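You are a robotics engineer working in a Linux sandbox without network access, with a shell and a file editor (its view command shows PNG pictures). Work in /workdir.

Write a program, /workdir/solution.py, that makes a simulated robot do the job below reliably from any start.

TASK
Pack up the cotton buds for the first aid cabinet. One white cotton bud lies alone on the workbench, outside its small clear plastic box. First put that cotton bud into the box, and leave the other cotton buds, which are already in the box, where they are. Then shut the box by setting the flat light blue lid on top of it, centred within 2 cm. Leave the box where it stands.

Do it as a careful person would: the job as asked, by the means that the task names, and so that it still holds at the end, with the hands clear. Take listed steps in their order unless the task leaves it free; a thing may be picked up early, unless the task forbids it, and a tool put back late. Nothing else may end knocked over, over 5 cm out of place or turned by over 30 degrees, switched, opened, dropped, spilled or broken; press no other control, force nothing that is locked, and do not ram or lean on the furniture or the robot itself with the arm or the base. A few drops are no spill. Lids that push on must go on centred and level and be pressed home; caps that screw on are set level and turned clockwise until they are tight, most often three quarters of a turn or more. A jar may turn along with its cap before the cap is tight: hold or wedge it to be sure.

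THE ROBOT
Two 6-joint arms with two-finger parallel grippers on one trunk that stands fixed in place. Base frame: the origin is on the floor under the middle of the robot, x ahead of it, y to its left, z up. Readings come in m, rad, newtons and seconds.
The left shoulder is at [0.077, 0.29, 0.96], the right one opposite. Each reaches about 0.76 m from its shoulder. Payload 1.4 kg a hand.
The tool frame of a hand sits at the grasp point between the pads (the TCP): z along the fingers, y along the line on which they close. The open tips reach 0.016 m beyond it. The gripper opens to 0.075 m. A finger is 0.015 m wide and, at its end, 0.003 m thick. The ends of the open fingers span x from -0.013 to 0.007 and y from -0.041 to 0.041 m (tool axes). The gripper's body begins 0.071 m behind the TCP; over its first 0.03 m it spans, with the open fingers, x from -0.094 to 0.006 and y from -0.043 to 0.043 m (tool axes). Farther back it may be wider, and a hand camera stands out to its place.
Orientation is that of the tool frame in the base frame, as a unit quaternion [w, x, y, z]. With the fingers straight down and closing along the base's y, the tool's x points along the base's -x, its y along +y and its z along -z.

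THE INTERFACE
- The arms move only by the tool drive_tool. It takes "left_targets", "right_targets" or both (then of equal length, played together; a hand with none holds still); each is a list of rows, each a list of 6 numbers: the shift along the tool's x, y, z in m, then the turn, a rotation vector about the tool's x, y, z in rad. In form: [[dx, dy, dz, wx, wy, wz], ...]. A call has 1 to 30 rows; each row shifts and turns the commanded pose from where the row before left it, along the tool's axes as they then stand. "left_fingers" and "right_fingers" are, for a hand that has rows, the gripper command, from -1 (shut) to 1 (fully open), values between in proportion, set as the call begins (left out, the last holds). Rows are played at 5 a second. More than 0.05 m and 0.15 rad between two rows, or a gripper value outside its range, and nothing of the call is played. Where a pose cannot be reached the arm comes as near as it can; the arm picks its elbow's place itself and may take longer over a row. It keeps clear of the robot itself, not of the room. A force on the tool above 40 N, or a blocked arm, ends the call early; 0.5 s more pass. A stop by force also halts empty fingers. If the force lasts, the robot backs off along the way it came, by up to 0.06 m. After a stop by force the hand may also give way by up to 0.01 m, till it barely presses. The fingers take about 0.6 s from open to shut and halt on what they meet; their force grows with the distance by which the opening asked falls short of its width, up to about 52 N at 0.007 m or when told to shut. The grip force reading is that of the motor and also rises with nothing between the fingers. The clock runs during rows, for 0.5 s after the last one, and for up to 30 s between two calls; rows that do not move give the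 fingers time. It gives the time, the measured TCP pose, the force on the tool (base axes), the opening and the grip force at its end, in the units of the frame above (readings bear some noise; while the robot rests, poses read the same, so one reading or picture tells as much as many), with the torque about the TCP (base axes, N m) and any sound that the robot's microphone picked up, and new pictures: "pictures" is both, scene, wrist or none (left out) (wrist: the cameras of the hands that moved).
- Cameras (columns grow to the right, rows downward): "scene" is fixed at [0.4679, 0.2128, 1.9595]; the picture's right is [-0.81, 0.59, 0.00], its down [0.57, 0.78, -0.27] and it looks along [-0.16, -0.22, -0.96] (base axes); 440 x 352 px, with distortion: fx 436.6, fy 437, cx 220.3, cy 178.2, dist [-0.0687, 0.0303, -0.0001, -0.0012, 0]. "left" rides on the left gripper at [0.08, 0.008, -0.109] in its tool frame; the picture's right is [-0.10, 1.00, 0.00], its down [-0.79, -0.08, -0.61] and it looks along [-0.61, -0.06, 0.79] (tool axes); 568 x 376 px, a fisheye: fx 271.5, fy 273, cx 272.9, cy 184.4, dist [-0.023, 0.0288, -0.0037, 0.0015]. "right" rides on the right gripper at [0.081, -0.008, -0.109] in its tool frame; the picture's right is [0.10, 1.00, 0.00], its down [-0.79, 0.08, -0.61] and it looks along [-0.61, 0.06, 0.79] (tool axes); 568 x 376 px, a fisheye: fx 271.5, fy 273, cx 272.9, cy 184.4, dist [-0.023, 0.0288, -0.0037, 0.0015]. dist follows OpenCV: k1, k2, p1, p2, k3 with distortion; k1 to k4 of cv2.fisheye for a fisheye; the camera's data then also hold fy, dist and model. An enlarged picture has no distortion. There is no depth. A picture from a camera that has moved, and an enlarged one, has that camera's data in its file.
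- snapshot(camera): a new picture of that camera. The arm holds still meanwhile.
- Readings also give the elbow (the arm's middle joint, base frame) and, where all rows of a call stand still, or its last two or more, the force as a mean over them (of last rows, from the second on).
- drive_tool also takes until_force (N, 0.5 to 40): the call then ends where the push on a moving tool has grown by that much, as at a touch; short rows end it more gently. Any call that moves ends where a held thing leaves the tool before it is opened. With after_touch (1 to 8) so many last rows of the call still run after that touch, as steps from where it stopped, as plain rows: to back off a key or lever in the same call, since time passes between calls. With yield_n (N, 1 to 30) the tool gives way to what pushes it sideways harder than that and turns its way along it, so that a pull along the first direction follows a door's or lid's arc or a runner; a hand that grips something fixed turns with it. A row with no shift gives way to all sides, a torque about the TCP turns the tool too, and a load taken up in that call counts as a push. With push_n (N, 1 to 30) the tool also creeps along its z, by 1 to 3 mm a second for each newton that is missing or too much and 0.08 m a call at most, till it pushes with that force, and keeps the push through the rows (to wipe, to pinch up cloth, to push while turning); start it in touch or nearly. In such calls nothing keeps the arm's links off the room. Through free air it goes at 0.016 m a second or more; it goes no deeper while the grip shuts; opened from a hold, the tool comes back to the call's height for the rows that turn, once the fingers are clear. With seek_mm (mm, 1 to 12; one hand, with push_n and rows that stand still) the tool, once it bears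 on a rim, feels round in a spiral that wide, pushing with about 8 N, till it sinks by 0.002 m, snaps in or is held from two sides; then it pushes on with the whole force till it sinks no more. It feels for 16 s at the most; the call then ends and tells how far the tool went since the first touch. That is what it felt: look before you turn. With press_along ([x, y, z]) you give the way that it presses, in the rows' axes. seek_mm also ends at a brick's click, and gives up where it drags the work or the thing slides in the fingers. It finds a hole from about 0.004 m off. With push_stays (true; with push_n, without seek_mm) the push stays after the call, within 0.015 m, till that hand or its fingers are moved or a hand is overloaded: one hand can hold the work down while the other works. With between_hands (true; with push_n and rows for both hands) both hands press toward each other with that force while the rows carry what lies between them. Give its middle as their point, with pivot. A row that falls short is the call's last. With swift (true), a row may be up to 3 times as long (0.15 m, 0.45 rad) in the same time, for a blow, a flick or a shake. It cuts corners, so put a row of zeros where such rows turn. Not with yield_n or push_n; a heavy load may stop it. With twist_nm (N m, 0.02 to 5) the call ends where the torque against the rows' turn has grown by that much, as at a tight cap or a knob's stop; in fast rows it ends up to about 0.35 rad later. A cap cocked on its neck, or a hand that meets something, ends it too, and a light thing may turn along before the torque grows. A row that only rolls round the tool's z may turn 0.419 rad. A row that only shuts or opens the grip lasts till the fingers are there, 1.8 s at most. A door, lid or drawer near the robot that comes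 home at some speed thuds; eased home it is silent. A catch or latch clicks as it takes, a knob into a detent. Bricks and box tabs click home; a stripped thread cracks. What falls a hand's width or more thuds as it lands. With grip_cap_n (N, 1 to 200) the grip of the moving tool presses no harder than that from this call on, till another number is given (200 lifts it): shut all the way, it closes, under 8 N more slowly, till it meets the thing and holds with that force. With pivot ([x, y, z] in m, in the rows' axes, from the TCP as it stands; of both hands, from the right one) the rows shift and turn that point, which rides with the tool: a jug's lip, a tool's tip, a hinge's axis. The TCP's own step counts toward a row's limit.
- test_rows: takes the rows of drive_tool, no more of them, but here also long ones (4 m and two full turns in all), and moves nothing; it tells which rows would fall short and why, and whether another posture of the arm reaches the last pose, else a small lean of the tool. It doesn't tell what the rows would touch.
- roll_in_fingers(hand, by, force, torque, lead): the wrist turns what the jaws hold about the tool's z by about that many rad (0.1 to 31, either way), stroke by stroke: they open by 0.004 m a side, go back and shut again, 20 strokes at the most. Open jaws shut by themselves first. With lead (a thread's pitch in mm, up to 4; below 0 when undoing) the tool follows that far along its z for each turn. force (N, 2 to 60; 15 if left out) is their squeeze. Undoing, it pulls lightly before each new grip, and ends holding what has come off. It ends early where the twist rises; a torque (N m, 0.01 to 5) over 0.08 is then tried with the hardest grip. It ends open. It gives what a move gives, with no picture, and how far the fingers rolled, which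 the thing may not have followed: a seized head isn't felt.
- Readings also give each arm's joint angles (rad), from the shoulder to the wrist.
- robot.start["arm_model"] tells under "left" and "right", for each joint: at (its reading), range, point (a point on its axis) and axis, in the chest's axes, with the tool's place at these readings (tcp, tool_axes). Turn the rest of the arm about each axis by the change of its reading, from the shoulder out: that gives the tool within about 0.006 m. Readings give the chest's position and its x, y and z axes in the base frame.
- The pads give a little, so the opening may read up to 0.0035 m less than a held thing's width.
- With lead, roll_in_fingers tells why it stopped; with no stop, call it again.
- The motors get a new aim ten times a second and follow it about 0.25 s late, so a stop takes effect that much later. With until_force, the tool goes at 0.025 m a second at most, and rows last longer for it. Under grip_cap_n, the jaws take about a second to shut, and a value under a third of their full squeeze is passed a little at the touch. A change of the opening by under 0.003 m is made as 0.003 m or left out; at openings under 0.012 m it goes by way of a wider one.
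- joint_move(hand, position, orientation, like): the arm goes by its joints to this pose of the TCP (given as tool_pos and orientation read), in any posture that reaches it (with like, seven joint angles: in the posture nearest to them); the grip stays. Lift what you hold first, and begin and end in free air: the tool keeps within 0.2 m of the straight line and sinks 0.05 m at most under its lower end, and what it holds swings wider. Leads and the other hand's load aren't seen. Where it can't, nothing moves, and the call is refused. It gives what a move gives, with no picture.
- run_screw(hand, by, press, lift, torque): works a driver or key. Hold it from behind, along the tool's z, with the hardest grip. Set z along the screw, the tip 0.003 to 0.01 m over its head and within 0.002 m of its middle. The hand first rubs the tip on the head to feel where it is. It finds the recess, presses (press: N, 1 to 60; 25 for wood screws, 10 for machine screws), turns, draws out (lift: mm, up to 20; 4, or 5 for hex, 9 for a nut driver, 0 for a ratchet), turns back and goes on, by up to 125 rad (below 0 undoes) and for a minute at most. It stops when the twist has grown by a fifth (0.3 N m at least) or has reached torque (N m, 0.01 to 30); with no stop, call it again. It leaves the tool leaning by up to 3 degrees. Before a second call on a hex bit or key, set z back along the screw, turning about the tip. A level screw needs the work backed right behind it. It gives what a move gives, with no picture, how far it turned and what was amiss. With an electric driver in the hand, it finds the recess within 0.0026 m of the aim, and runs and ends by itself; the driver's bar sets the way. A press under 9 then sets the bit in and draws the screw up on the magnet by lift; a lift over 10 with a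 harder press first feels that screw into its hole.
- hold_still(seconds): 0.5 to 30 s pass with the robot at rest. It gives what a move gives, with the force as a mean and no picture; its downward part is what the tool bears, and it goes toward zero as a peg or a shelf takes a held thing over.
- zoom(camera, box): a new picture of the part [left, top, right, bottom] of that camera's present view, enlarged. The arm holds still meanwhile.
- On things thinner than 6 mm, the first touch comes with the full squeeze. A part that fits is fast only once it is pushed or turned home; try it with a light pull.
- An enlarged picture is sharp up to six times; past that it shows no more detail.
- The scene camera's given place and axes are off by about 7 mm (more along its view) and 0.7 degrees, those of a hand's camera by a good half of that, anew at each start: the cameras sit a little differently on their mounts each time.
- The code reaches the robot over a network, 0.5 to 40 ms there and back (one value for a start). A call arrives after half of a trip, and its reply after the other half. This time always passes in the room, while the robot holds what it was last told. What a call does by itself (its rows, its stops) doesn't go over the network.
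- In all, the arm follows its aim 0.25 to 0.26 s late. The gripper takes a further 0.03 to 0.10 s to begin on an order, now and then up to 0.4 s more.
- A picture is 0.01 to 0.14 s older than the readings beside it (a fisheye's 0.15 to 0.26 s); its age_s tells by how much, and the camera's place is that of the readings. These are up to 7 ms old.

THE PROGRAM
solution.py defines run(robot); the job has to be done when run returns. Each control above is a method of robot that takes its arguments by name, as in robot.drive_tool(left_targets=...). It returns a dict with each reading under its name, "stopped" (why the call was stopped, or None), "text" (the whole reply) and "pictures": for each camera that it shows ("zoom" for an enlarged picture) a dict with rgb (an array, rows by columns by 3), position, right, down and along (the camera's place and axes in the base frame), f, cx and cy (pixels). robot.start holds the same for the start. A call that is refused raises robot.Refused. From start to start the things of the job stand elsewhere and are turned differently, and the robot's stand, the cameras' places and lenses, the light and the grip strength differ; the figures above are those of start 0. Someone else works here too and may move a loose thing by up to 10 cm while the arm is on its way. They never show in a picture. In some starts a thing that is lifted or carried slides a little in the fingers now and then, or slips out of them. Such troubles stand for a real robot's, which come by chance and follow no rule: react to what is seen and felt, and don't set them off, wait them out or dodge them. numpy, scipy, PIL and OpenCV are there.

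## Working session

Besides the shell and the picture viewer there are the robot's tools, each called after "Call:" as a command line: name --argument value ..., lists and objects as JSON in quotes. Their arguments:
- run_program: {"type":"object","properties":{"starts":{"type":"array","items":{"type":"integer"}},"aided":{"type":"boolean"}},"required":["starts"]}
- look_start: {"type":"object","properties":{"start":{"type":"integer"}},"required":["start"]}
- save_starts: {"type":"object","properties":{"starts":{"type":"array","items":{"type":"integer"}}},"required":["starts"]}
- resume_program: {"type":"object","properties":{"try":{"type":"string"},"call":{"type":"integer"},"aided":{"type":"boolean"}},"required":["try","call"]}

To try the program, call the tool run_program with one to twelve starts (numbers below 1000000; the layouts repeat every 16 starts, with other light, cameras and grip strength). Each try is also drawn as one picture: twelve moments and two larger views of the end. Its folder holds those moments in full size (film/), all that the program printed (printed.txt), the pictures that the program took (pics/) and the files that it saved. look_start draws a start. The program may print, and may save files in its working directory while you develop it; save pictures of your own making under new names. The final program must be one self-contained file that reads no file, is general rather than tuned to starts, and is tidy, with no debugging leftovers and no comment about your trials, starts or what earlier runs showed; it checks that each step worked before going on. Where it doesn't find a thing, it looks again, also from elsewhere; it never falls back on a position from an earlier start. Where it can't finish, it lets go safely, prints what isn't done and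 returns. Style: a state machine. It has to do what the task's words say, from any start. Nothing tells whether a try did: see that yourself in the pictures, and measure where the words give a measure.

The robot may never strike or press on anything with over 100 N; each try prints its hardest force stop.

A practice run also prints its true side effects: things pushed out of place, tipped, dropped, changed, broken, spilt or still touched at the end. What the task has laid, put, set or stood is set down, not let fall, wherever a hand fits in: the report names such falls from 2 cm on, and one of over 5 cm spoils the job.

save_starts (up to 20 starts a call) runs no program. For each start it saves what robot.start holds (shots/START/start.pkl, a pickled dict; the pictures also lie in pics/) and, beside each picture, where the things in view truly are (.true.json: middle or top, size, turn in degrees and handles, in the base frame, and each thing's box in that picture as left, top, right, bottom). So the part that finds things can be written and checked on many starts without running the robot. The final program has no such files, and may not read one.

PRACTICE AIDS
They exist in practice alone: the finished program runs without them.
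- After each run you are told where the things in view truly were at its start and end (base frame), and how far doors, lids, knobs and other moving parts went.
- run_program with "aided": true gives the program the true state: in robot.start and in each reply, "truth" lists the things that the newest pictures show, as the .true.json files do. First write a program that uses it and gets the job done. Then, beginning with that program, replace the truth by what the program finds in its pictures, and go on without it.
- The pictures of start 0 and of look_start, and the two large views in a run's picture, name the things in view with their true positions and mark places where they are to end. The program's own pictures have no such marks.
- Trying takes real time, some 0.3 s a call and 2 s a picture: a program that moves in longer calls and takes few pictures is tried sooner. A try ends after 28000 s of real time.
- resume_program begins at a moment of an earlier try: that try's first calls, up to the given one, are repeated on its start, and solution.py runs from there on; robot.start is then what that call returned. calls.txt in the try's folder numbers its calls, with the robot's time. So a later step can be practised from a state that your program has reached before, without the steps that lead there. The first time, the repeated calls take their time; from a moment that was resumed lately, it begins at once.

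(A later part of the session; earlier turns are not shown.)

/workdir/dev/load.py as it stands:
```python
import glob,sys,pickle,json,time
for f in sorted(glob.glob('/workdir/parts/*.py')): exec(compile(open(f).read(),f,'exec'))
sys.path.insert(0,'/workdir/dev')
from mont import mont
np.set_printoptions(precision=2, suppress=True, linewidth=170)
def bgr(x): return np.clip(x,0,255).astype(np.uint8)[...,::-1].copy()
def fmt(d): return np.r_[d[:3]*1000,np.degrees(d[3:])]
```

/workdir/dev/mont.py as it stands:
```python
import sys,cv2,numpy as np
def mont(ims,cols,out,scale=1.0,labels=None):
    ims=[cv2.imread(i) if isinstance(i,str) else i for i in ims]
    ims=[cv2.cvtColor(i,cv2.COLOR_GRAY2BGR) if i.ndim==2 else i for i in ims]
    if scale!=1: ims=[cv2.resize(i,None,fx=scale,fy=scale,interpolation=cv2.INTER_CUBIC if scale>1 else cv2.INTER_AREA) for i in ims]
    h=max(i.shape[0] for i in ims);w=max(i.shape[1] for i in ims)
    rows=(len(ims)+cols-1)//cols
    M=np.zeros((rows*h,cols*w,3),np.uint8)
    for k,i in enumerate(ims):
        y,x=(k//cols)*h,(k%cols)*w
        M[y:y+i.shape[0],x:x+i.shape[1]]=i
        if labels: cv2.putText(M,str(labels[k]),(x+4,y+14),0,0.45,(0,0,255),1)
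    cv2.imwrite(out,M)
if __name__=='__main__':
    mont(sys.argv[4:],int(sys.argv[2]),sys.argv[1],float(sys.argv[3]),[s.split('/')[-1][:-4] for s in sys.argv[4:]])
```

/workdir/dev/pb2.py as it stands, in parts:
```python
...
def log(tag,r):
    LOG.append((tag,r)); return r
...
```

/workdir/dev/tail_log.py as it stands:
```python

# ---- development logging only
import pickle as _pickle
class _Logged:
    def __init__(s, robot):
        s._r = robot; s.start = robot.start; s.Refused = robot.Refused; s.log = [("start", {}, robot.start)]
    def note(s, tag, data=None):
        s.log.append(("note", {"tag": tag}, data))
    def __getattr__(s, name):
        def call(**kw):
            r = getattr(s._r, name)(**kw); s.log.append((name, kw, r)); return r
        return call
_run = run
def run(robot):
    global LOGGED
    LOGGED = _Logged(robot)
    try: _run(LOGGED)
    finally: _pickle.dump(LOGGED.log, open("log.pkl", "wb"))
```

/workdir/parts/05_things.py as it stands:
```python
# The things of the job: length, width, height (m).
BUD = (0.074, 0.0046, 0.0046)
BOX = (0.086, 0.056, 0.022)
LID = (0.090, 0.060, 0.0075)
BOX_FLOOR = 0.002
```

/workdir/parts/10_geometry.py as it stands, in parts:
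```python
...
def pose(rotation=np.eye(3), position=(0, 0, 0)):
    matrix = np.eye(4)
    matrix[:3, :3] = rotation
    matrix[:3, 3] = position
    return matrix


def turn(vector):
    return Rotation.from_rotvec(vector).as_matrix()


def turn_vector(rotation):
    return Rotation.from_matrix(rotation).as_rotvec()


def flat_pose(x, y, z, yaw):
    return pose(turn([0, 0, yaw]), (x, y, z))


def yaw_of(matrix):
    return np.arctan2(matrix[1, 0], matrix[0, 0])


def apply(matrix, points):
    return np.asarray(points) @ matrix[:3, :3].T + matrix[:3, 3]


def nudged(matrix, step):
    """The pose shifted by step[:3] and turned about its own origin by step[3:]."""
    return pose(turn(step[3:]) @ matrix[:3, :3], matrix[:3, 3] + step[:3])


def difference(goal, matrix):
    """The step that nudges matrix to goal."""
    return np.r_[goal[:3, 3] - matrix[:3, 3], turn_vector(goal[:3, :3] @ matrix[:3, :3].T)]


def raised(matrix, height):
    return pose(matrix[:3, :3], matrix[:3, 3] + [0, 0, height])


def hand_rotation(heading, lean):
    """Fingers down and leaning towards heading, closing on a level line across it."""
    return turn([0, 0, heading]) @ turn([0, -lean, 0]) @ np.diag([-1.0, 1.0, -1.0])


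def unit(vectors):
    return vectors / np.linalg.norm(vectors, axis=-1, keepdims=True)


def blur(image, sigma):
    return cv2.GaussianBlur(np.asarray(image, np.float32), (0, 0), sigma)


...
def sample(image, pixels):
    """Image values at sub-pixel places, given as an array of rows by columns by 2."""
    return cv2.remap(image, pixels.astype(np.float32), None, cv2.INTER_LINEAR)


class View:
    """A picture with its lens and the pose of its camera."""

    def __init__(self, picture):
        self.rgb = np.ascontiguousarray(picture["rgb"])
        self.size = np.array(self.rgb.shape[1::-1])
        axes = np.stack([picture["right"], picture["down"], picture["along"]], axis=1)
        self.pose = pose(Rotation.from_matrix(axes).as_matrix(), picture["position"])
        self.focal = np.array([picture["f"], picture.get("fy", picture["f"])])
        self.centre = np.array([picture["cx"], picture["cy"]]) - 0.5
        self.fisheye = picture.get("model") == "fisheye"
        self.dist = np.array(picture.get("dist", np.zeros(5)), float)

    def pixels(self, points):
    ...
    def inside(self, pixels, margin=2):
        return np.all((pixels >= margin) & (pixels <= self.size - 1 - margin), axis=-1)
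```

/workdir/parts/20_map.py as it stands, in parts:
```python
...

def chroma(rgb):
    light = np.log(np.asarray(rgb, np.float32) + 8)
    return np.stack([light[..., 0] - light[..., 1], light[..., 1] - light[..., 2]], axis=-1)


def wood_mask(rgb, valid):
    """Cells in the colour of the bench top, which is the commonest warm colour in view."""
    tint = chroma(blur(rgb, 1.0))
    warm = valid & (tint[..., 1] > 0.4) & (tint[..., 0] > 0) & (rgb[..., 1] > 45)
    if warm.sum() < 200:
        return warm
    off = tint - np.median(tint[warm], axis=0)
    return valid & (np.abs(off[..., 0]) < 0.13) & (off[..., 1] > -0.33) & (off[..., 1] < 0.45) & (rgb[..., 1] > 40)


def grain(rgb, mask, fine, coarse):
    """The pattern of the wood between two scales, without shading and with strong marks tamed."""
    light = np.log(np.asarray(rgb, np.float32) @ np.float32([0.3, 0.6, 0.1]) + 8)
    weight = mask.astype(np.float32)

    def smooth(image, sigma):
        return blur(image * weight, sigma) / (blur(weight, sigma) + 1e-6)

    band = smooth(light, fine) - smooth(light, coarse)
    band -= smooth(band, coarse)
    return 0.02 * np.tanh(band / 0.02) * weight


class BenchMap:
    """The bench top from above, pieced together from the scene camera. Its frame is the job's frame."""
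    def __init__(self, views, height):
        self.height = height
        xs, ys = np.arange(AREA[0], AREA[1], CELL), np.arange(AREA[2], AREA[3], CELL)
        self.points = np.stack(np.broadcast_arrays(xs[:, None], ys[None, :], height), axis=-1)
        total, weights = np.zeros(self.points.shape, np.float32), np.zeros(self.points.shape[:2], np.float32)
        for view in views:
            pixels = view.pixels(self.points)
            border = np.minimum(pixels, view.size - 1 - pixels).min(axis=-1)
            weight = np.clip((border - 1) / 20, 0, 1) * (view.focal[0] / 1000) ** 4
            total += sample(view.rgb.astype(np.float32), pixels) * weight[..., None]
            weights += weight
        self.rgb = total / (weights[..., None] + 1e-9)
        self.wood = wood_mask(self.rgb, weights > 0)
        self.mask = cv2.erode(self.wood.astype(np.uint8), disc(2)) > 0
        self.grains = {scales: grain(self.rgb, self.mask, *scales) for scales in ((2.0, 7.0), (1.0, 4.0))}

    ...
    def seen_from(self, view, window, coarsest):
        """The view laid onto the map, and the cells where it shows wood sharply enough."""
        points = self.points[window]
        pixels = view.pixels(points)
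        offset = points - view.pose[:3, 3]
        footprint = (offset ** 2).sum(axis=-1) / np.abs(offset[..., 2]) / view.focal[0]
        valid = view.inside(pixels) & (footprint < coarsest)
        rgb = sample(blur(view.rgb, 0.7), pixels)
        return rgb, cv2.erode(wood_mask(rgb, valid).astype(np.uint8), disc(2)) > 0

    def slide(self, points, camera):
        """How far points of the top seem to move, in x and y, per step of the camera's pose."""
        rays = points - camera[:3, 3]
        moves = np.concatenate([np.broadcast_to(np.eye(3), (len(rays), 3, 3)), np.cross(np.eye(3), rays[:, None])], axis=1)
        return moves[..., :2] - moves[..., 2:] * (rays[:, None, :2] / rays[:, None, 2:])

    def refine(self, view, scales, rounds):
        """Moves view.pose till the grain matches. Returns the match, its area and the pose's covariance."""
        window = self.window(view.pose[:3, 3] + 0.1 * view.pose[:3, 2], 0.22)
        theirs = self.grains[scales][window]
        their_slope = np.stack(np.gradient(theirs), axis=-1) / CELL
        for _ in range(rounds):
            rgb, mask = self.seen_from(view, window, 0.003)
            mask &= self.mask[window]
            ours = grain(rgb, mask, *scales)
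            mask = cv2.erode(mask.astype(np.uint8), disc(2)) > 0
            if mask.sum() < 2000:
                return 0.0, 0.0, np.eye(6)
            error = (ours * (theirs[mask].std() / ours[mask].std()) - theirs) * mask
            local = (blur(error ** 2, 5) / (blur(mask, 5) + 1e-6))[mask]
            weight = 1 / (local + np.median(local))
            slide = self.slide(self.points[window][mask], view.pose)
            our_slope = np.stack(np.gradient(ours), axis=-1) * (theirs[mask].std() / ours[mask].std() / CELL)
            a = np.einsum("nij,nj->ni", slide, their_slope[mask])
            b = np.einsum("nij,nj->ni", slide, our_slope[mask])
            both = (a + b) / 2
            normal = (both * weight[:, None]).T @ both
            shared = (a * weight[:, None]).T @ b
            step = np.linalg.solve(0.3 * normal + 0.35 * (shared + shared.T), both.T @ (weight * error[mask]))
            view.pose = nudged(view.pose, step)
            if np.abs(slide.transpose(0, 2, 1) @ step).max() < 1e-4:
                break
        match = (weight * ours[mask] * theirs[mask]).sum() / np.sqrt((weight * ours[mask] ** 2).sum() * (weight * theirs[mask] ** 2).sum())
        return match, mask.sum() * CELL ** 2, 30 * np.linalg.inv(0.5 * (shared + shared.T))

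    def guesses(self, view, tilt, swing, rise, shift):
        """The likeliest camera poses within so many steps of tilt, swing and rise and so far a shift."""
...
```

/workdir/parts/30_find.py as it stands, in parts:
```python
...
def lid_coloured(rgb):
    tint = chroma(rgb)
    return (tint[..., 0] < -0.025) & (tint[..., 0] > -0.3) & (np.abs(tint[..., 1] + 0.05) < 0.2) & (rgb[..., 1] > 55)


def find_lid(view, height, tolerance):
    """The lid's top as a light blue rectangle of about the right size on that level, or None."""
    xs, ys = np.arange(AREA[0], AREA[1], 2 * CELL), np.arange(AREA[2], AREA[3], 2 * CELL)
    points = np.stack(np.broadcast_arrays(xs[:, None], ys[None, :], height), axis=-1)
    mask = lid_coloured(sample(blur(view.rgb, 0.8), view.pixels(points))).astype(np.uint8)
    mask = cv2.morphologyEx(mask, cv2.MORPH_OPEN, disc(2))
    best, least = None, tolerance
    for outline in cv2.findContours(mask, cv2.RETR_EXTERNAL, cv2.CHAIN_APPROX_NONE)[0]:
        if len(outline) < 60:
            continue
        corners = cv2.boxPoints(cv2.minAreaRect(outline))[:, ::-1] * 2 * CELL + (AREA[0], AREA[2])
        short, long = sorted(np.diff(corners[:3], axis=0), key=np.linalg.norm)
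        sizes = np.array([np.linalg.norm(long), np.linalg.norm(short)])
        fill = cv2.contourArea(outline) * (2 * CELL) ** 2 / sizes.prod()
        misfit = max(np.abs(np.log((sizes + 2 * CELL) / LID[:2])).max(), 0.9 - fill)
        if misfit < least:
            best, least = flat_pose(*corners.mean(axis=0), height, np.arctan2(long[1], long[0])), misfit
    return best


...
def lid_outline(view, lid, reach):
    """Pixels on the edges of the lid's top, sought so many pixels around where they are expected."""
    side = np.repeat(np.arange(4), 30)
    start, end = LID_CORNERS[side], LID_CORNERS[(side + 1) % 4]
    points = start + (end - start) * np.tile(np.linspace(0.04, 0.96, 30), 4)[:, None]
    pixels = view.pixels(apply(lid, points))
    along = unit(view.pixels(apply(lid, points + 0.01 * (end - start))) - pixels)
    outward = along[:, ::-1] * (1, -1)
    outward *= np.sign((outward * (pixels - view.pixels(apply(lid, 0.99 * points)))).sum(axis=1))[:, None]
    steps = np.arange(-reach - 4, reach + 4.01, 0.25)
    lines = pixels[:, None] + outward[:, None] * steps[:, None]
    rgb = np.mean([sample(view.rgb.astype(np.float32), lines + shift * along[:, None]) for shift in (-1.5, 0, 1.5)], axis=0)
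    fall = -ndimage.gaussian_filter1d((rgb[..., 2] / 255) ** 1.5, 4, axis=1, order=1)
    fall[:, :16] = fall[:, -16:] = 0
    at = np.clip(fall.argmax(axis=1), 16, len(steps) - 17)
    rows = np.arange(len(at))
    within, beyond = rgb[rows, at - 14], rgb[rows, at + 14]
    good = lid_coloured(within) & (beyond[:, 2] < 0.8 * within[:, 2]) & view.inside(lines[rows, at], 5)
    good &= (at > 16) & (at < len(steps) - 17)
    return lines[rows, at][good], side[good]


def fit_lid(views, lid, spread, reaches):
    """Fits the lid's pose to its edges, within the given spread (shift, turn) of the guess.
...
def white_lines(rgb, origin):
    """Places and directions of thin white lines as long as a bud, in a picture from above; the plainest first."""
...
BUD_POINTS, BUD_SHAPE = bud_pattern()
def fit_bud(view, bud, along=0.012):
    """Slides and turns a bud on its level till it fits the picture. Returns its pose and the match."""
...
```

```bash
cd /workdir; python - <<'EOF'
import re
p='parts/10_geometry.py';s=open(p).read()
s=s.replace('''class View:
    """A picture with its lens and the pose of its camera."""

    def __init__(self, picture):
        self.rgb = np.ascontiguousarray(picture["rgb"])
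''','''def chroma(rgb):
    light = np.log(np.asarray(rgb, np.float32) + 8)
    return np.stack([light[..., 0] - light[..., 1], light[..., 1] - light[..., 2]], axis=-1)


def white_balance(rgb):
    """Gains that give the commonest warm colour, the bench top's, the tint of wood in plain light."""
    rgb = blur(rgb, 1.0)
    tint = chroma(rgb)
    warm = (tint[..., 1] > 0.4) & (tint[..., 0] > 0) & (rgb[..., 1] > 45)
    if warm.sum() < 200:
        return np.ones(3, np.float32)
    cast = np.median(tint[warm], axis=0) - WOOD_TINT
    return np.exp([-cast[0], 0, cast[1]]).astype(np.float32)


class View:
    """A picture with its lens and the pose of its camera."""

    def __init__(self, picture, gains=None):
        self.gains = white_balance(picture["rgb"]) if gains is None else gains
        self.rgb = (np.asarray(picture["rgb"], np.float32) + 8) * self.gains - 8
''')
open(p,'w').write(s)
p='parts/05_things.py';s=open(p).read()
s+='''
# Tints in plain light: log(red / green), log(green / blue).
WOOD_TINT = (0.23, 0.78)
LID_TINT = (-0.10, -0.02)
'''
open(p,'w').write(s)
p='parts/20_map.py';s=open(p).read()
a=s.index('def chroma');b=s.index('def grain')
s=s[:a]+'''def wood_coloured(rgb):
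    off = chroma(blur(rgb, 1.0)) - WOOD_TINT
    return (np.abs(off[..., 0]) < 0.13) & (off[..., 1] > -0.33) & (off[..., 1] < 0.45) & (rgb[..., 1] > 40)


'''+s[b:]
s=s.replace('wood_mask(self.rgb, weights > 0)','wood_coloured(self.rgb)').replace('wood_mask(rgb, valid).astype','(wood_coloured(rgb) & valid).astype').replace('view.rgb.astype(np.float32)','view.rgb')
open(p,'w').write(s)
p='parts/30_find.py';s=open(p).read()
s=s.replace('''    tint = chroma(rgb)
    return (tint[..., 0] < -0.025) & (tint[..., 0] > -0.3) & (np.abs(tint[..., 1] + 0.05) < 0.2) & (rgb[..., 1] > 55)''','''    off = chroma(rgb) - LID_TINT
    return (off[..., 0] < 0.07) & (off[..., 0] > -0.2) & (np.abs(off[..., 1]) < 0.22) & (rgb[..., 1] > 55)''').replace('view.rgb.astype(np.float32)','view.rgb')
open(p,'w').write(s)
EOF
cat > dev/old.py <<'EOF'
def old(s):
    L=pickle.load(open(f'runs/003_start{s}/log.pkl','rb'));D=dict(L)
    P=lambda r:list(r['pictures'].values())[0]
    wide=View(P(D['scene']));V=lambda r:View(P(r),wide.gains)
    l=find_lid(wide,0.8,0.25);z=V(D['zlid'])
    l,sh=fit_lid([z],l,np.array([.02,.02,.05,1e-5,1e-5,.1]),(20,6,3))
    views=[V(r) for t,r in L if t in('scene','tile')]
    return L,D,V,P,l,sh,views,BenchMap(views,l[2,3]-LID[2])
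EOF
cat > dev/t8.py <<'EOF'
exec(open('dev/load.py').read());exec(open('dev/old.py').read())
import os
for s in sorted(map(int,os.listdir('shots'))):
    st=pickle.load(open(f'shots/{s}/start.pkl','rb'));T=json.load(open(f'shots/{s}/pics/000_scene.true.json'))['things']
    v=View(st['pictures']['scene']);lid=[t for t in T if t['name']=='cotton bud box lid'][0]
    l=find_lid(v,0.8,0.25)
    if l is None or np.linalg.norm(l[:2,3]-lid['centre'][:2])>0.035: print('lid miss',s,l)
ims=[];keep={}
for s in (12,8,7,4,13,27):
    L,D,V,P,l,sh,views,M=old(s)
    print(s,'lid',l[:3,3]*1000,np.degrees(yaw_of(l)),sh)
    t0=time.time();lines=white_lines(M.rgb,M.points[0,0]+[0,0,0.003]);t1=time.time()
    out=[];buds=[]
    for ln in lines:
        v=max(views,key=lambda v:v.focal[0]*v.inside(v.pixels(apply(ln,BUD_POINTS[[0,-1],0])),5).all())
        b,m=fit_bud(v,ln);b2,m2=fit_bud(V(D['zbox']),raised(b,0.0013))
        out.append('(%.1f %.1f %.0f|%.2f %.2f)'%(*(b2[:2,3]*1000),np.degrees(yaw_of(b2))%180,m,m2))
        if m2>.7:buds.append(b2)
    keep[s]=buds
    print('  %.1f %.1f'%(t1-t0,time.time()-t1),' '.join(out))
    off=chroma(blur(M.rgb,1))-WOOD_TINT
    ims+= [bgr(M.rgb[100:,150:])[::-1,::-1],np.clip(128+off[100:,150:,0]*700,0,255).astype(np.uint8)[::-1,::-1]]
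pickle.dump(keep,open('dev/buds.pkl','wb'))
mont(ims,4,'v1.png',0.5)
EOF
python dev/t8.py
```

```text
12 lid [546.78 112.29 789.07] 0.02365924870856861 [1. 1. 1. 1.]
  0.5 0.7 (414.5 -74.1 90|0.97 0.97) (420.5 -75.8 90|0.96 0.95) (426.6 -72.3 90|0.97 0.96) (438.6 -74.3 90|0.97 0.96) (444.6 -72.6 90|0.97 0.96) (450.7 -76.3 90|0.96 0.95) (456.7 -73.5 90|0.97 0.96) (425.6 146.2 120|0.90 0.00) (537.4 412.0 152|0.32 0.00) (708.5 304.6 98|0.76 0.00) (677.5 182.5 84|0.61 0.00) (605.3 -209.6 137|0.45 0.00) (685.4 183.7 84|0.59 0.00) (719.0 446.0 81|0.00 0.00) (547.8 -176.7 161|0.55 0.00) (579.9 376.0 127|0.31 0.00) (463.2 -86.3 90|0.67 0.72) (486.8 332.2 146|0.26 0.00)
8 lid [535.45  60.89 781.41] -0.32586588142752887 [1. 1. 1. 1.]
  0.5 1.0 (444.0 -114.8 90|0.93 0.91) (450.0 -112.3 90|0.95 0.93) (420.2 107.9 120|0.97 0.00) (437.9 -111.0 89|0.83 0.81) (419.7 -108.3 89|0.65 0.65) (413.6 -115.0 89|0.64 0.63) (431.8 -113.9 89|0.62 0.63) (408.4 -76.8 89|0.51 0.49) (416.2 -116.2 96|0.31 0.29) (711.6 398.9 81|0.72 0.00) (622.1 515.3 7|0.14 0.00) (654.5 126.6 84|0.55 0.00) (646.8 127.9 82|0.50 0.00) (696.7 252.1 98|0.57 0.00) (673.3 124.7 84|0.55 0.00) (496.0 370.4 172|0.21 0.00) (395.8 -158.9 180|0.38 0.37) (343.1 144.7 90|0.52 0.00) (528.0 368.6 153|0.24 0.00) (677.8 250.2 98|0.54 0.00) (546.9 -191.5 30|0.25 0.00) (689.7 248.8 97|0.43 0.00) (618.2 -181.6 180|0.46 0.00) (666.1 127.2 83|0.42 0.00) (534.5 -181.1 179|0.46 0.00)
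7 lid [463.77 -11.49 799.51] -0.04932062149297725 [1.   1.   0.93 0.47]
  0.5 0.4 (368.9 -130.8 90|0.97 0.97) (375.0 -132.3 90|0.96 0.95) (381.0 -128.8 90|0.96 0.95) (393.0 -131.3 90|0.98 0.97) (399.0 -129.2 90|0.96 0.95) (405.0 -132.8 90|0.96 0.95) (411.1 -130.2 90|0.96 0.95) (380.8 89.6 120|0.98 0.00) (603.0 130.1 84|0.56 0.00) (474.7 356.8 161|0.33 0.00) (609.8 128.9 84|0.56 0.00)
4 lid [520.18  42.67 777.54] -1.2051315639081943 [1. 1. 1. 1.]
  0.5 0.9 (453.9 -83.0 89|0.97 0.98) (417.6 -84.3 89|0.95 0.94) (441.8 -81.8 89|0.97 0.97) (435.7 -83.6 89|0.96 0.96) (411.7 -82.7 89|0.96 0.96) (447.8 -85.4 89|0.95 0.94) (423.8 -81.2 89|0.98 0.98) (427.1 137.8 119|0.97 0.00) (648.4 152.6 83|0.48 0.00) (657.0 418.2 82|0.43 0.00) (286.3 -3.9 179|0.25 0.00) (513.4 304.2 119|0.21 0.00) (600.2 353.9 127|0.31 0.00) (643.2 109.6 176|0.36 0.00) (748.8 266.5 97|0.64 0.00) (490.5 363.7 89|0.16 0.00) (724.4 145.1 83|0.73 0.00) (485.4 -151.3 179|0.52 0.45) (675.8 252.8 96|0.60 0.00) (345.2 -186.3 54|0.41 0.00) (732.1 429.7 81|0.69 0.00) (709.6 413.6 81|0.61 0.00) (511.5 291.6 122|0.27 0.00) (565.4 393.8 140|0.25 0.00)
13 lid [517.27 100.95 775.2 ] 0.21464069393128457 [1. 1. 1. 1.]
  0.5 1.0 (403.5 -118.9 90|0.96 0.96) (409.5 -120.5 90|0.94 0.93) (413.7 101.9 120|0.97 0.00) (415.5 -116.9 90|0.96 0.94) (427.6 -119.3 90|0.97 0.97) (433.6 -117.3 90|0.96 0.95) (439.7 -121.0 90|0.95 0.94) (445.7 -117.9 90|0.96 0.94) (636.6 126.4 84|0.71 0.00) (480.2 -421.4 179|0.61 0.00) (430.8 -421.2 180|0.70 0.00) (687.0 -418.0 0|0.00 0.00) (288.5 -421.0 1|0.36 0.00) (389.8 -421.6 1|0.66 0.00) (251.6 -422.4 1|0.58 0.00) (192.6 -422.5 179|0.53 0.00) (646.0 516.6 10|0.28 0.00) (665.2 245.9 98|0.58 0.00) (643.9 127.2 84|0.59 0.00) (683.4 248.7 98|0.58 0.00) (336.3 142.3 90|0.54 0.00) (661.7 125.0 84|0.55 0.00) (676.5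 247.2 97|0.47 0.00) (673.3 450.5 170|0.58 0.00) (590.6 -186.1 0|0.54 0.00) (719.9 -184.3 180|0.58 0.00)
27 lid [559.34   4.57 785.47] -0.45448932139215176 [1. 1. 1. 1.]
  0.4 0.6 (406.8 -113.6 90|0.97 0.97) (412.9 -115.2 90|0.97 0.95) (418.9 -111.7 90|0.97 0.95) (430.9 -114.2 90|0.98 0.97) (437.0 -112.0 90|0.97 0.95) (443.0 -115.8 90|0.97 0.95) (449.0 -113.1 90|0.97 0.95) (419.5 107.2 120|0.98 0.00) (423.6 456.9 0|0.52 0.00) (648.0 137.1 85|0.43 0.00) (656.5 147.2 84|0.57 0.00) (671.4 359.8 148|0.43 0.00) (533.4 369.8 159|0.34 0.00) (469.0 459.0 0|0.00 0.00)
```

View /workdir/v1.png

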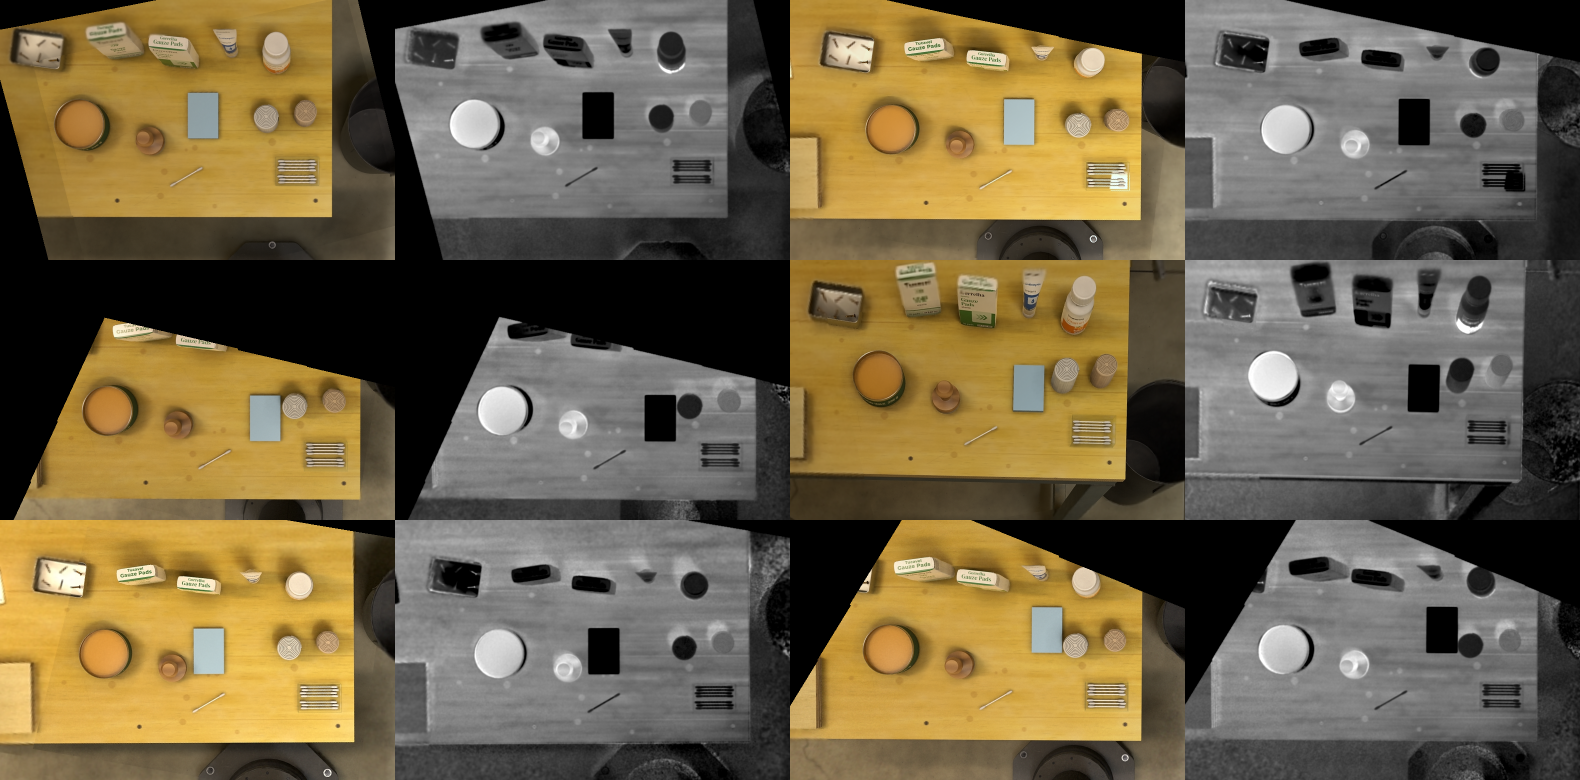

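```bash
cd /workdir; cat > dev/t12.py <<'EOF'
exec(open('dev/load.py').read());exec(open('dev/old.py').read())
B=pickle.load(open('dev/buds.pkl','rb'))
ims=[];keep={}
for s in (12,7,4,13,27):
    L,D,V,P,l,sh,views,M=old(s)
    buds=B[s][:7];yaw=np.mean([yaw_of(b)%np.pi for b in buds]);R=flat_pose(0,0,0,yaw)
    c=np.array([b[:3,3] for b in buds])@R[:3,:3];box=flat_pose(*apply(R,(c.min(0)+c.max(0))/2)[:2],M.height,yaw)
    r=[r for t,r in L if t=='Lbox' and r.get('pictures')][-1];v=View(r['pictures']['left']);p0=v.pose.copy();v.pose=M.guesses(v,2,3,2,0.04)[0];M.refine(v,(2.0,7.0),25);M.refine(v,(1.0,4.0),12)
    z=View(P(D['zwbox']),v.gains);z.pose=v.pose@np.linalg.inv(p0)@z.pose
    keep[s]=(box,V(D['zbox']).__dict__,v.__dict__,z.__dict__)
    for w in (V(D['zbox']),z):
        X,Y=np.meshgrid(np.arange(-.055,.055,.00025),np.arange(-.04,.04,.00025))
        im=sample(w.rgb,w.pixels(apply(box,np.stack([X,Y,0*X+BOX[2]],-1))))
        g=np.log(im[...,0]+8);g=g-blur(g,20)
        g=cv2.cvtColor(np.clip(128+g*900,0,255).astype(np.uint8),cv2.COLOR_GRAY2BGR)
        for x in(-1,1):
            for y in(-1,1):
                u=(int(220+x*172),int(160+y*112));cv2.line(g,u,(u[0]+x*25,u[1]),(0,0,255));cv2.line(g,u,(u[0],u[1]+y*25),(0,0,255))
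        ims.append(g)
pickle.dump(keep,open('dev/box.pkl','wb'))
mont(ims,4,'v1.png',0.9)
EOF
python dev/t12.py
```

```text
(no output)
```

View /workdir/v1.png

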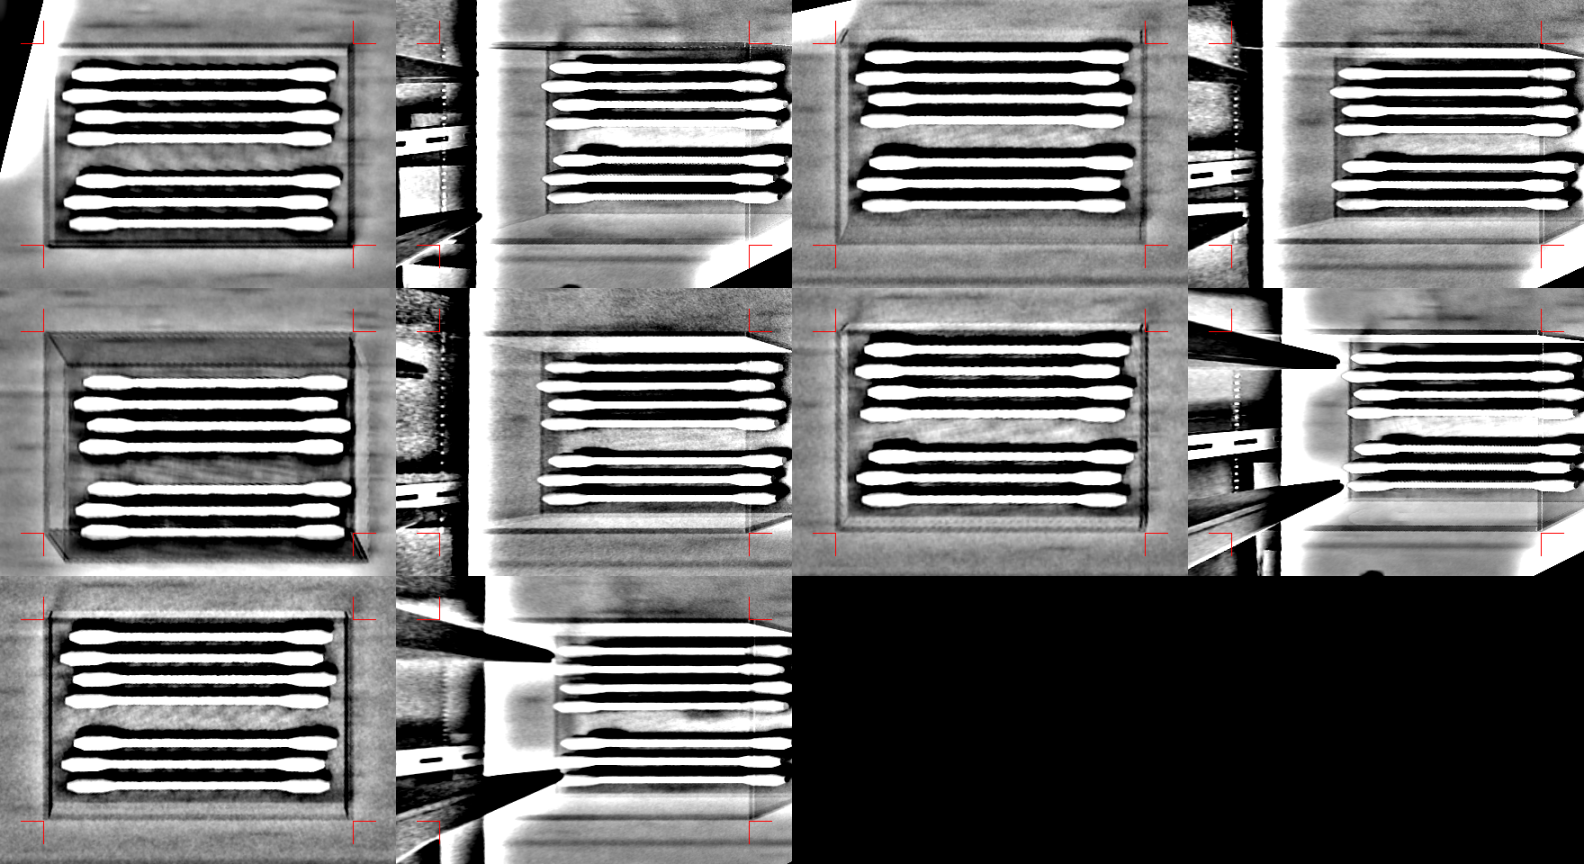

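```bash
cd /workdir; cat > parts/50_arm.py <<'EOF'
# ---------------------------------------------------------------- the arms

TIPS = pose(position=(0.007, 0, 0.0145))    # the lowest corner of leaning fingers, in the tool frame
TIPS_WIDER = 0.00325                        # how much farther apart the tips' middles are than the pads
FULL_OPENING = 0.075
FRICTION = np.array([5, 10, 9, 9, 5, 4]) * 1e-3    # how far each joint trails its command (rad)


class Trouble(Exception):
    """A step did not go as it should."""


def tips_reading(reply, side):
    w, x, y, z = reply[side + "_orientation"]
    return pose(Rotation.from_quat([x, y, z, w]).as_matrix(), reply[side + "_tool_pos"]) @ TIPS


def straight(start, goal, shift, swing):
    """Poses from start to goal in equal steps no longer than the given ones."""
    step = difference(goal, start)
    count = int(max(np.linalg.norm(step[:3]) / shift, np.linalg.norm(step[3:]) / swing)) + 1
    return [nudged(start, step * (index + 1) / count) for index in range(count)]


class Chain:
    """The kinematics of an arm, from its joint angles to its finger tips."""

    def __init__(self, start, side):
        model = start["arm_model"][side]
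        limits = np.array(model["range"])
        moving = limits[:, 1] > limits[:, 0]
        chest = pose(np.transpose(start["chest axes"]), start["chest position"])
        self.limits = limits[moving]
        self.home = np.array(model["at"])[moving]
        self.points = apply(chest, model["point"])[moving]
        self.axes = unit(np.array(model["axis"])[moving] @ chest[:3, :3].T)
        self.tips = tips_reading(start, side)

    def forward(self, angles):
        """The pose of the tips and its Jacobian."""
        frame, axes, points = np.eye(4), [], []
        for rotation, axis, point in zip(turn(self.axes * (angles - self.home)[:, None]), self.axes, self.points):
            axes.append(frame[:3, :3] @ axis)
            points.append(apply(frame, point))
            frame = frame @ pose(rotation, point - rotation @ point)
        tips = frame @ self.tips
        return tips, np.hstack([np.cross(axes, tips[:3, 3] - np.array(points)), axes]).T

    def inverse(self, goal, angles=None):
        """Joint angles for a pose of the tips, or None if it is out of reach."""
        angles = self.home if angles is None else angles
        for _ in range(30):
            tips, jacobian = self.forward(angles)
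            error = difference(goal, tips)
            if np.abs(error).max() < 1e-5:
                return angles
            step = np.linalg.solve(jacobian.T @ jacobian + 1e-6 * np.eye(6), jacobian.T @ error)
            angles = np.clip(angles + step * min(1, 0.4 / np.abs(step).max()), *self.limits.T)
        return None

    def slack(self, poses):
        """How far the joints stay from their limits along these poses (rad); 0 if one is out of reach."""
        angles, least = None, np.inf
        for goal in poses:
            angles = self.inverse(goal, angles)
            if angles is None:
                return 0.0
            room = np.minimum(angles - self.limits[:, 0], self.limits[:, 1] - angles)
            room[2] = min(room[2], (self.limits[2, 1] - angles[2]) / 2)
            least = min(least, room.min())
        return least


def finger_tips(view, hand, opening):
    """Where the tips of the open fingers lie in the camera's frame, judged by their outline, or None."""
    grey = view.rgb.mean(axis=-1)
    corners = []
    for side in (-1, 1):
        left, top = (view.pixels(apply(hand, [-0.003, side * (opening + TIPS_WIDER) / 2, 0])) - (40, 50)).astype(int)
        patch = grey[max(top, 0):top + 100, max(left, 0):left + 80]
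        if patch.shape != (100, 80):
            return None
        patch = cv2.resize(patch, None, fx=4, fy=4, interpolation=cv2.INTER_CUBIC)
        labels, _ = ndimage.label(patch < np.percentile(patch, (3, 70)).mean())
        finger = labels == np.bincount(labels[-1], labels[-1] > 0).argmax()
        row = finger.any(axis=1).argmax()
        if not 8 < row < 340 or not 12 < finger[row + 30].sum() < 100:
            return None
        corners.append([left + (np.flatnonzero(finger[row + 30]).mean() + 0.5) / 4 - 0.5, top + row / 4 - 0.5])
    rays = view.rays(corners) @ hand[:3, :3]
    rays /= rays[:, 2:]
    middle = view.pose[:3, 3] + hand[:3, :3] @ rays.mean(axis=0) * (opening + TIPS_WIDER) / (rays[1, 1] - rays[0, 1])
    if abs(rays[1, 0] - rays[0, 0]) > 0.025 or np.linalg.norm(middle - hand[:3, 3]) > 0.015:
        return None
    return np.linalg.inv(view.pose) @ pose(hand[:3, :3], middle)


class Arm:
    """One arm with its camera. All poses are those of the finger tips."""

    def __init__(self, robot, side):
        self.robot, self.side = robot, side
        self.chain = Chain(robot.start, side)
        self.read(robot.start)
        self.command = self.reading
        self.offset = np.zeros(6)    # from the reading to the pose on the map
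        self.mount = None            # the tips in the camera's frame

    def read(self, reply):
        self.reading = tips_reading(reply, self.side)
        self.opening = reply[self.side + "_grip_width"]

    @property
    def pose(self):
        return nudged(self.reading, self.offset)

    def aim(self, goal):
        """What the arm must read to be at that pose on the map."""
        return nudged(goal, -self.offset)

    def play(self, commands, opening=None, **options):
        rows = []
        for command in commands:
            step = TIPS @ np.linalg.inv(self.command) @ command @ np.linalg.inv(TIPS)
            rows.append([*step[:3, 3].tolist(), *turn_vector(step[:3, :3]).tolist()])
            self.command = command
        if opening is not None:
            options[self.side + "_fingers"] = float(np.clip(2 * opening / FULL_OPENING - 1, -1, 1))
        for first in range(0, len(rows), 30):
            reply = self.robot.drive_tool(**{self.side + "_targets": rows[first:first + 30]}, **options)
            self.read(reply)
            if reply["stopped"] or "out of reach" in reply["text"]:
                self.command = self.reading
                raise Trouble(f"the {self.side} arm stopped short: {reply['stopped'] or 'out of reach'}")

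    def move(self, *goals, pace=0.025, **options):
        commands = [self.command]
        for goal in goals:
            commands += straight(commands[-1], self.aim(goal), pace, min(5 * pace, 0.12))
        self.play(commands[1:] + commands[-1:], **options)

    def grip(self, opening, **options):
        self.play([self.command] * 6, opening, **options)

    def glide(self, goal, lead=FRICTION):
        """A short straight move in which each joint's command leads by what its friction holds it back."""
        angles = start = self.chain.inverse(self.reading)
        way = []
        for step in straight(self.reading, self.aim(goal), 0.006, 0.03):
            angles = None if angles is None else self.chain.inverse(step, angles)
            if angles is None:
                raise Trouble(f"the {self.side} arm cannot reach its goal")
            way.append(angles)
        lead = lead * np.sign(angles - start) * (np.abs(angles - start) > 0.001)
        commands = [self.chain.forward(step + lead)[0] for step in way + 2 * [angles]]
        self.play(straight(self.command, commands[0], 0.03, 0.1) + commands[1:] + [self.aim(goal)])
        reached = self.chain.inverse(self.reading, angles)
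        return np.zeros(6) if reached is None else (angles - reached) * np.sign(lead)

    def settle(self, goal, within, tries=5):
        """Glides to the goal till the tips are within so much of it, sideways and in height."""
        lead = 0.9 * FRICTION
        for _ in range(tries):
            lead = np.clip(lead + 0.7 * self.glide(goal, lead), 0.3 * FRICTION, 2 * FRICTION)
            error = difference(goal, self.pose)
            if np.hypot(*error[:2]) < within[0] and abs(error[2]) < within[1]:
                return True
        return False

    def picture(self):
        """The hand camera's view, placed by the readings and the known offset."""
        self.play([self.command], pictures="none")
        view = View(self.robot.snapshot(camera=self.side)["pictures"][self.side])
        self.nominal = np.linalg.inv(view.pose) @ self.reading
        view.pose = self.pose @ np.linalg.inv(self.nominal if self.mount is None else self.mount)
        return view

    def close_up(self, view, points, margin=6):
        """An enlarged picture of these points, from where the view was taken."""
        picture = self.robot.zoom(camera=self.side, box=frame_around(view, points, margin))["pictures"]["zoom"]
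        close = View(picture, view.gains)
        close.pose = view.pose @ self.nominal @ np.linalg.inv(self.reading) @ close.pose
        return close

    def find_tips(self):
        """With the fingers open over a light ground, learns where they are for the camera."""
        view = self.picture()
        hand = view.pose @ self.nominal
        tips = apply(hand, [[0, -0.055, 0], [0, 0.055, 0]])
        close = self.close_up(view, tips)
        found = finger_tips(close, hand, self.opening)
        if found is not None:
            self.mount = np.linalg.inv(view.pose) @ close.pose @ found
        return found is not None

    def look(self, bench, sure=True):
        """A view placed on the map by the grain of the wood, which also corrects the arm's offset."""
        view = self.picture()
        if bench.place(view):
            self.offset = difference(view.pose @ (self.nominal if self.mount is None else self.mount), self.reading)
        elif sure:
            raise Trouble(f"the {self.side} hand cannot tell where it is")
        return view
EOF
python - <<'EOF'
p='parts/10_geometry.py';s=open(p).read()
s+='''

def frame_around(view, points, margin):
    """The box of a picture that holds these points."""
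    pixels = view.pixels(points)
    low = np.clip(pixels.min(axis=0) - margin, 0, view.size - 20)
    high = np.clip(pixels.max(axis=0) + margin, low + 20, view.size)
    return [int(value) for value in (*low, *high)]
'''
open(p,'w').write(s)
p='parts/20_map.py';s=open(p).read()
s+='''
    def place(self, view):
        """Moves view.pose to where the view truly was taken. Tells whether that was found."""
        given = view.pose

        def settles(guess):
            view.pose = guess
            self.refine(view, (2.0, 7.0), 25)
            match = self.refine(view, (1.0, 4.0), 12)[0]
            step = difference(view.pose, given)
            self.last = (match, step)
            return match > 0.48 and np.linalg.norm(step[:3]) < 0.05 and np.linalg.norm(step[3:]) < 0.17

        if settles(given):
            return True
        for search in ((1, 1, 1, 0.02), (2, 3, 2, 0.04)):
            view.pose = given
            if any(settles(guess) for guess in self.guesses(view, *search)[:3]):
                return True
        view.pose = given
        return False
'''
s=s.replace('''            view.pose = nudged(view.pose, step)
            if np.abs(slide.transpose(0, 2, 1) @ step).max() < 1e-4:
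                break''','''            largest = np.abs(slide.transpose(0, 2, 1) @ step).max()
            view.pose = nudged(view.pose, step * min(1, 0.004 / largest))
            if largest < 1e-4:
                break''')
open(p,'w').write(s)
EOF
cat > dev/t13.py <<'EOF'
exec(open('dev/load.py').read())
st=pickle.load(open('shots/0/start.pkl','rb'))
for side in('left','right'):
    C=Chain(st,side)
    for name,x,y,h in (('bud',.42,.1,-60),('bud',.42,.1,120),('box',.43,-.12,-90),('box',.43,-.12,90),('lid',.56,0,0),('lid',.566,.116,0),('lid',.453,0,0),('box',.38,-.07,-90)):
        for z in(.78,.87):
            out=[]
            for lean in (10,20,25,30,35):
                q=C.inverse(pose(hand_rotation(np.radians(h),np.radians(lean)),(x,y,z)))
                out.append('   --   ' if q is None else '%.2f/%.2f'%(q[2],np.minimum(q-C.limits[:,0],C.limits[:,1]-q).min()))
            print(side,name,x,y,h,z,*out)
EOF
python dev/t13.py
```

```text
left bud 0.42 0.1 -60 0.78 1.58/0.84 1.80/1.09 1.91/1.15 2.00/1.05 2.09/0.96
left bud 0.42 0.1 -60 0.87 1.40/0.55 1.64/0.78 1.74/0.90 1.85/1.02 1.95/1.11
left bud 0.42 0.1 120 0.78    --       --       --       --       --   
left bud 0.42 0.1 120 0.87    --       --       --       --       --   
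left box 0.43 -0.12 -90 0.78    --       --    0.75/0.64 0.96/0.82 1.12/0.97
left box 0.43 -0.12 -90 0.87    --       --       --    0.67/0.49 0.91/0.68
left box 0.43 -0.12 90 0.78    --       --       --       --       --   
left box 0.43 -0.12 90 0.87    --       --       --       --       --   
left lid 0.56 0 0 0.78    --       --    0.34/0.31 0.80/0.76 1.02/0.98
left lid 0.56 0 0 0.87    --       --       --       --    0.78/0.70
left lid 0.566 0.116 0 0.78    --    0.91/0.72 1.13/0.91 1.30/1.09 1.45/1.22
left lid 0.566 0.116 0 0.87    --    0.56/0.36 0.90/0.61 1.12/0.80 1.30/0.98
left lid 0.453 0 0 0.78 0.93/0.54 1.27/0.83 1.40/0.97 1.52/1.10 1.62/1.14
left lid 0.453 0 0 0.87 0.59/0.19 1.06/0.54 1.21/0.68 1.35/0.81 1.47/0.94
left box 0.38 -0.07 -90 0.78 0.99/0.56 1.29/0.83 1.42/0.96 1.53/1.08 1.63/1.11
left box 0.38 -0.07 -90 0.87 0.69/0.22 1.09/0.53 1.23/0.67 1.36/0.79 1.47/0.91
right bud 0.42 0.1 -60 0.78    --       --       --       --       --   
right bud 0.42 0.1 -60 0.87    --       --       --       --       --   
right bud 0.42 0.1 120 0.78    --    0.48/0.27 0.63/0.37 0.72/0.43 0.79/0.48
right bud 0.42 0.1 120 0.87    --       --       --       --       --   
right box 0.43 -0.12 -90 0.78 1.63/0.07    --       --       --       --   
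right box 0.43 -0.12 -90 0.87 1.45/0.07    --       --       --       --   
right box 0.43 -0.12 90 0.78 1.60/0.78 1.71/0.90 1.76/0.91 1.80/0.88 1.84/0.86
right box 0.43 -0.12 90 0.87 1.42/0.49 1.54/0.59 1.59/0.64 1.64/0.69 1.69/0.73
right lid 0.56 0 0 0.78    --       --    0.32/0.28 0.79/0.76 1.01/0.98
right lid 0.56 0 0 0.87    --       --       --       --    0.78/0.69
right lid 0.566 0.116 0 0.78    --       --       --       --       --   
right lid 0.566 0.116 0 0.87    --       --       --       --       --   
right lid 0.453 0 0 0.78 0.93/0.53 1.26/0.83 1.40/0.97 1.51/1.10 1.62/1.14
right lid 0.453 0 0 0.87 0.59/0.18 1.05/0.54 1.21/0.68 1.35/0.81 1.47/0.94
right box 0.38 -0.07 -90 0.78    --       --       --       --       --   
right box 0.38 -0.07 -90 0.87    --       --       --       --       --   
```

```bash
cd /workdir; cat > dev/build.sh <<'EOF'
#!/bin/bash
# usage: build.sh tail.py   -> solution.py = parts + tail + logging
cd /workdir
python - "$@" <<'PY'
import glob,sys
s='\n\n'.join(open(f).read().strip('\n')+'\n' for f in sorted(glob.glob('parts/*.py')))
for f in sys.argv[1:]: s+='\n\n'+open(f).read()
open('solution.py','w').write(s)
PY
EOF
chmod +x dev/build.sh
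cat > dev/probe_lid.py <<'EOF'
def fmt(d): return np.round(np.r_[d[:3]*1000,np.degrees(d[3:])],2)
def hp(x,y,z,h,l): return pose(hand_rotation(np.radians(h),np.radians(l)),(x,y,z))
def run(robot):
    np.set_printoptions(precision=2,suppress=True,linewidth=160)
    out=open('out.txt','w')
    def say(*a): print(*a,file=out,flush=True)
    L,R=Arm(robot,'left'),Arm(robot,'right')
    R.move(hp(.25,-.47,1.0,0,0),pace=.04);L.move(hp(.25,.47,1.0,0,0),pace=.04)
    wide=View(robot.snapshot(camera='scene')['pictures']['scene'])
    Z=lambda box:View(robot.zoom(camera='scene',box=box)['pictures']['zoom'],wide.gains)
    lid=find_lid(wide,.8,.25)
    lid,sh=fit_lid([Z(frame_around(wide,apply(lid,LID_CORNERS),12))],lid,np.array([.02,.02,.05,1e-5,1e-5,.1]),(20,6,3))
    h=lid[2,3]-LID[2];views=[wide]
    for x in(.4,.58):
        for y in(-.1,.08,.26):
            views.append(Z(frame_around(wide,[[x+a,y+b,h] for a in(-.09,.09) for b in(-.09,.09)],0)))
    M=BenchMap(views,h)
    yaw=(np.degrees(yaw_of(lid))+90)%180-90
    pick=hp(lid[0,3],lid[1,3],h+.0013,yaw,30)
    L.move(raised(pick,.08));v=L.look(M);say('look',M.last[0],fmt(L.offset))
    say(L.find_tips(),fmt(difference(L.mount,L.nominal)) if L.mount is not None else None)
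    v=L.look(M);say('look',M.last[0],fmt(L.offset))
    L.move(raised(pick,.025));L.settle(raised(pick,.02),(.0015,.003));v=L.look(M);say('look',M.last[0],fmt(L.offset),fmt(difference(L.pose,pick)))
    l2,sh=fit_lid([v],lid,np.array([.005,.005,.005,.05,.05,.05]),(8,4,3));say('lid',fmt(difference(l2,lid)),sh)
    L.glide(raised(pick,-.002));v=L.look(M,False);say('down',M.last[0],fmt(L.offset),fmt(difference(L.pose,pick)))
    L.grip(0,grip_cap_n=20);L.grip(0);say('grip',L.opening)
    v=L.look(M,False);say('gripped',M.last[0],fmt(L.offset),fmt(difference(L.pose,pick)))
    l2,sh=fit_lid([v],lid,np.array([.005,.005,.005,.05,.05,.05]),(14,6,3));say('lid',fmt(difference(l2,lid)),sh)
    held=np.linalg.inv(L.pose)@l2
    L.glide(raised(pick,.03));v=L.look(M,False);say('up',M.last[0],fmt(L.offset),fmt(difference(L.pose,pick)))
    l3,sh=fit_lid([v],L.pose@held,np.array([.005,.005,.005,.05,.05,.05]),(8,4,3));say('lid',fmt(difference(l3,L.pose@held)),sh)
    L.move(hp(.45,.1,.92,0,30));L.move(hp(.45,.1,.98,0,30))
    show=pose(turn([-1.1,0,0])@hand_rotation(0,np.radians(30)),(.45,.06,.98))
    say('slack',L.chain.slack(straight(L.pose,show,.03,.1)))
    L.move(show)
    R.move(hp(.33,-.2,.98,60,35));R.move(hp(.42,-.06,.95,80,40))
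    v=R.picture();R.close_up(v,apply(L.pose@held,LID_CORNERS),30)
    R.move(hp(.33,-.2,.98,60,35),hp(.25,-.47,1.0,0,0))
    L.move(hp(.45,.1,.98,0,30),hp(.45,.1,.92,0,30),raised(pick,.06),raised(pick,.02));L.glide(pick);L.grip(.075);L.move(raised(pick,.08))
EOF
dev/build.sh dev/probe_lid.py dev/tail_log.py; cat >> dev/t13.py <<'EOF'
def hp(x,y,z,h,l): return pose(hand_rotation(np.radians(h),np.radians(l)),(x,y,z))
print(Chain(st,'left').slack([hp(.45,.1,.98,0,30),pose(turn([-1.1,0,0])@hand_rotation(0,np.radians(30)),(.45,.06,.98))]),Chain(st,'right').slack([hp(.33,-.2,.98,60,35),hp(.42,-.06,.95,80,40)]))
EOF
python dev/t13.py | tail -1
```

```text
0.46359499999811615 0.5222533173307562
```

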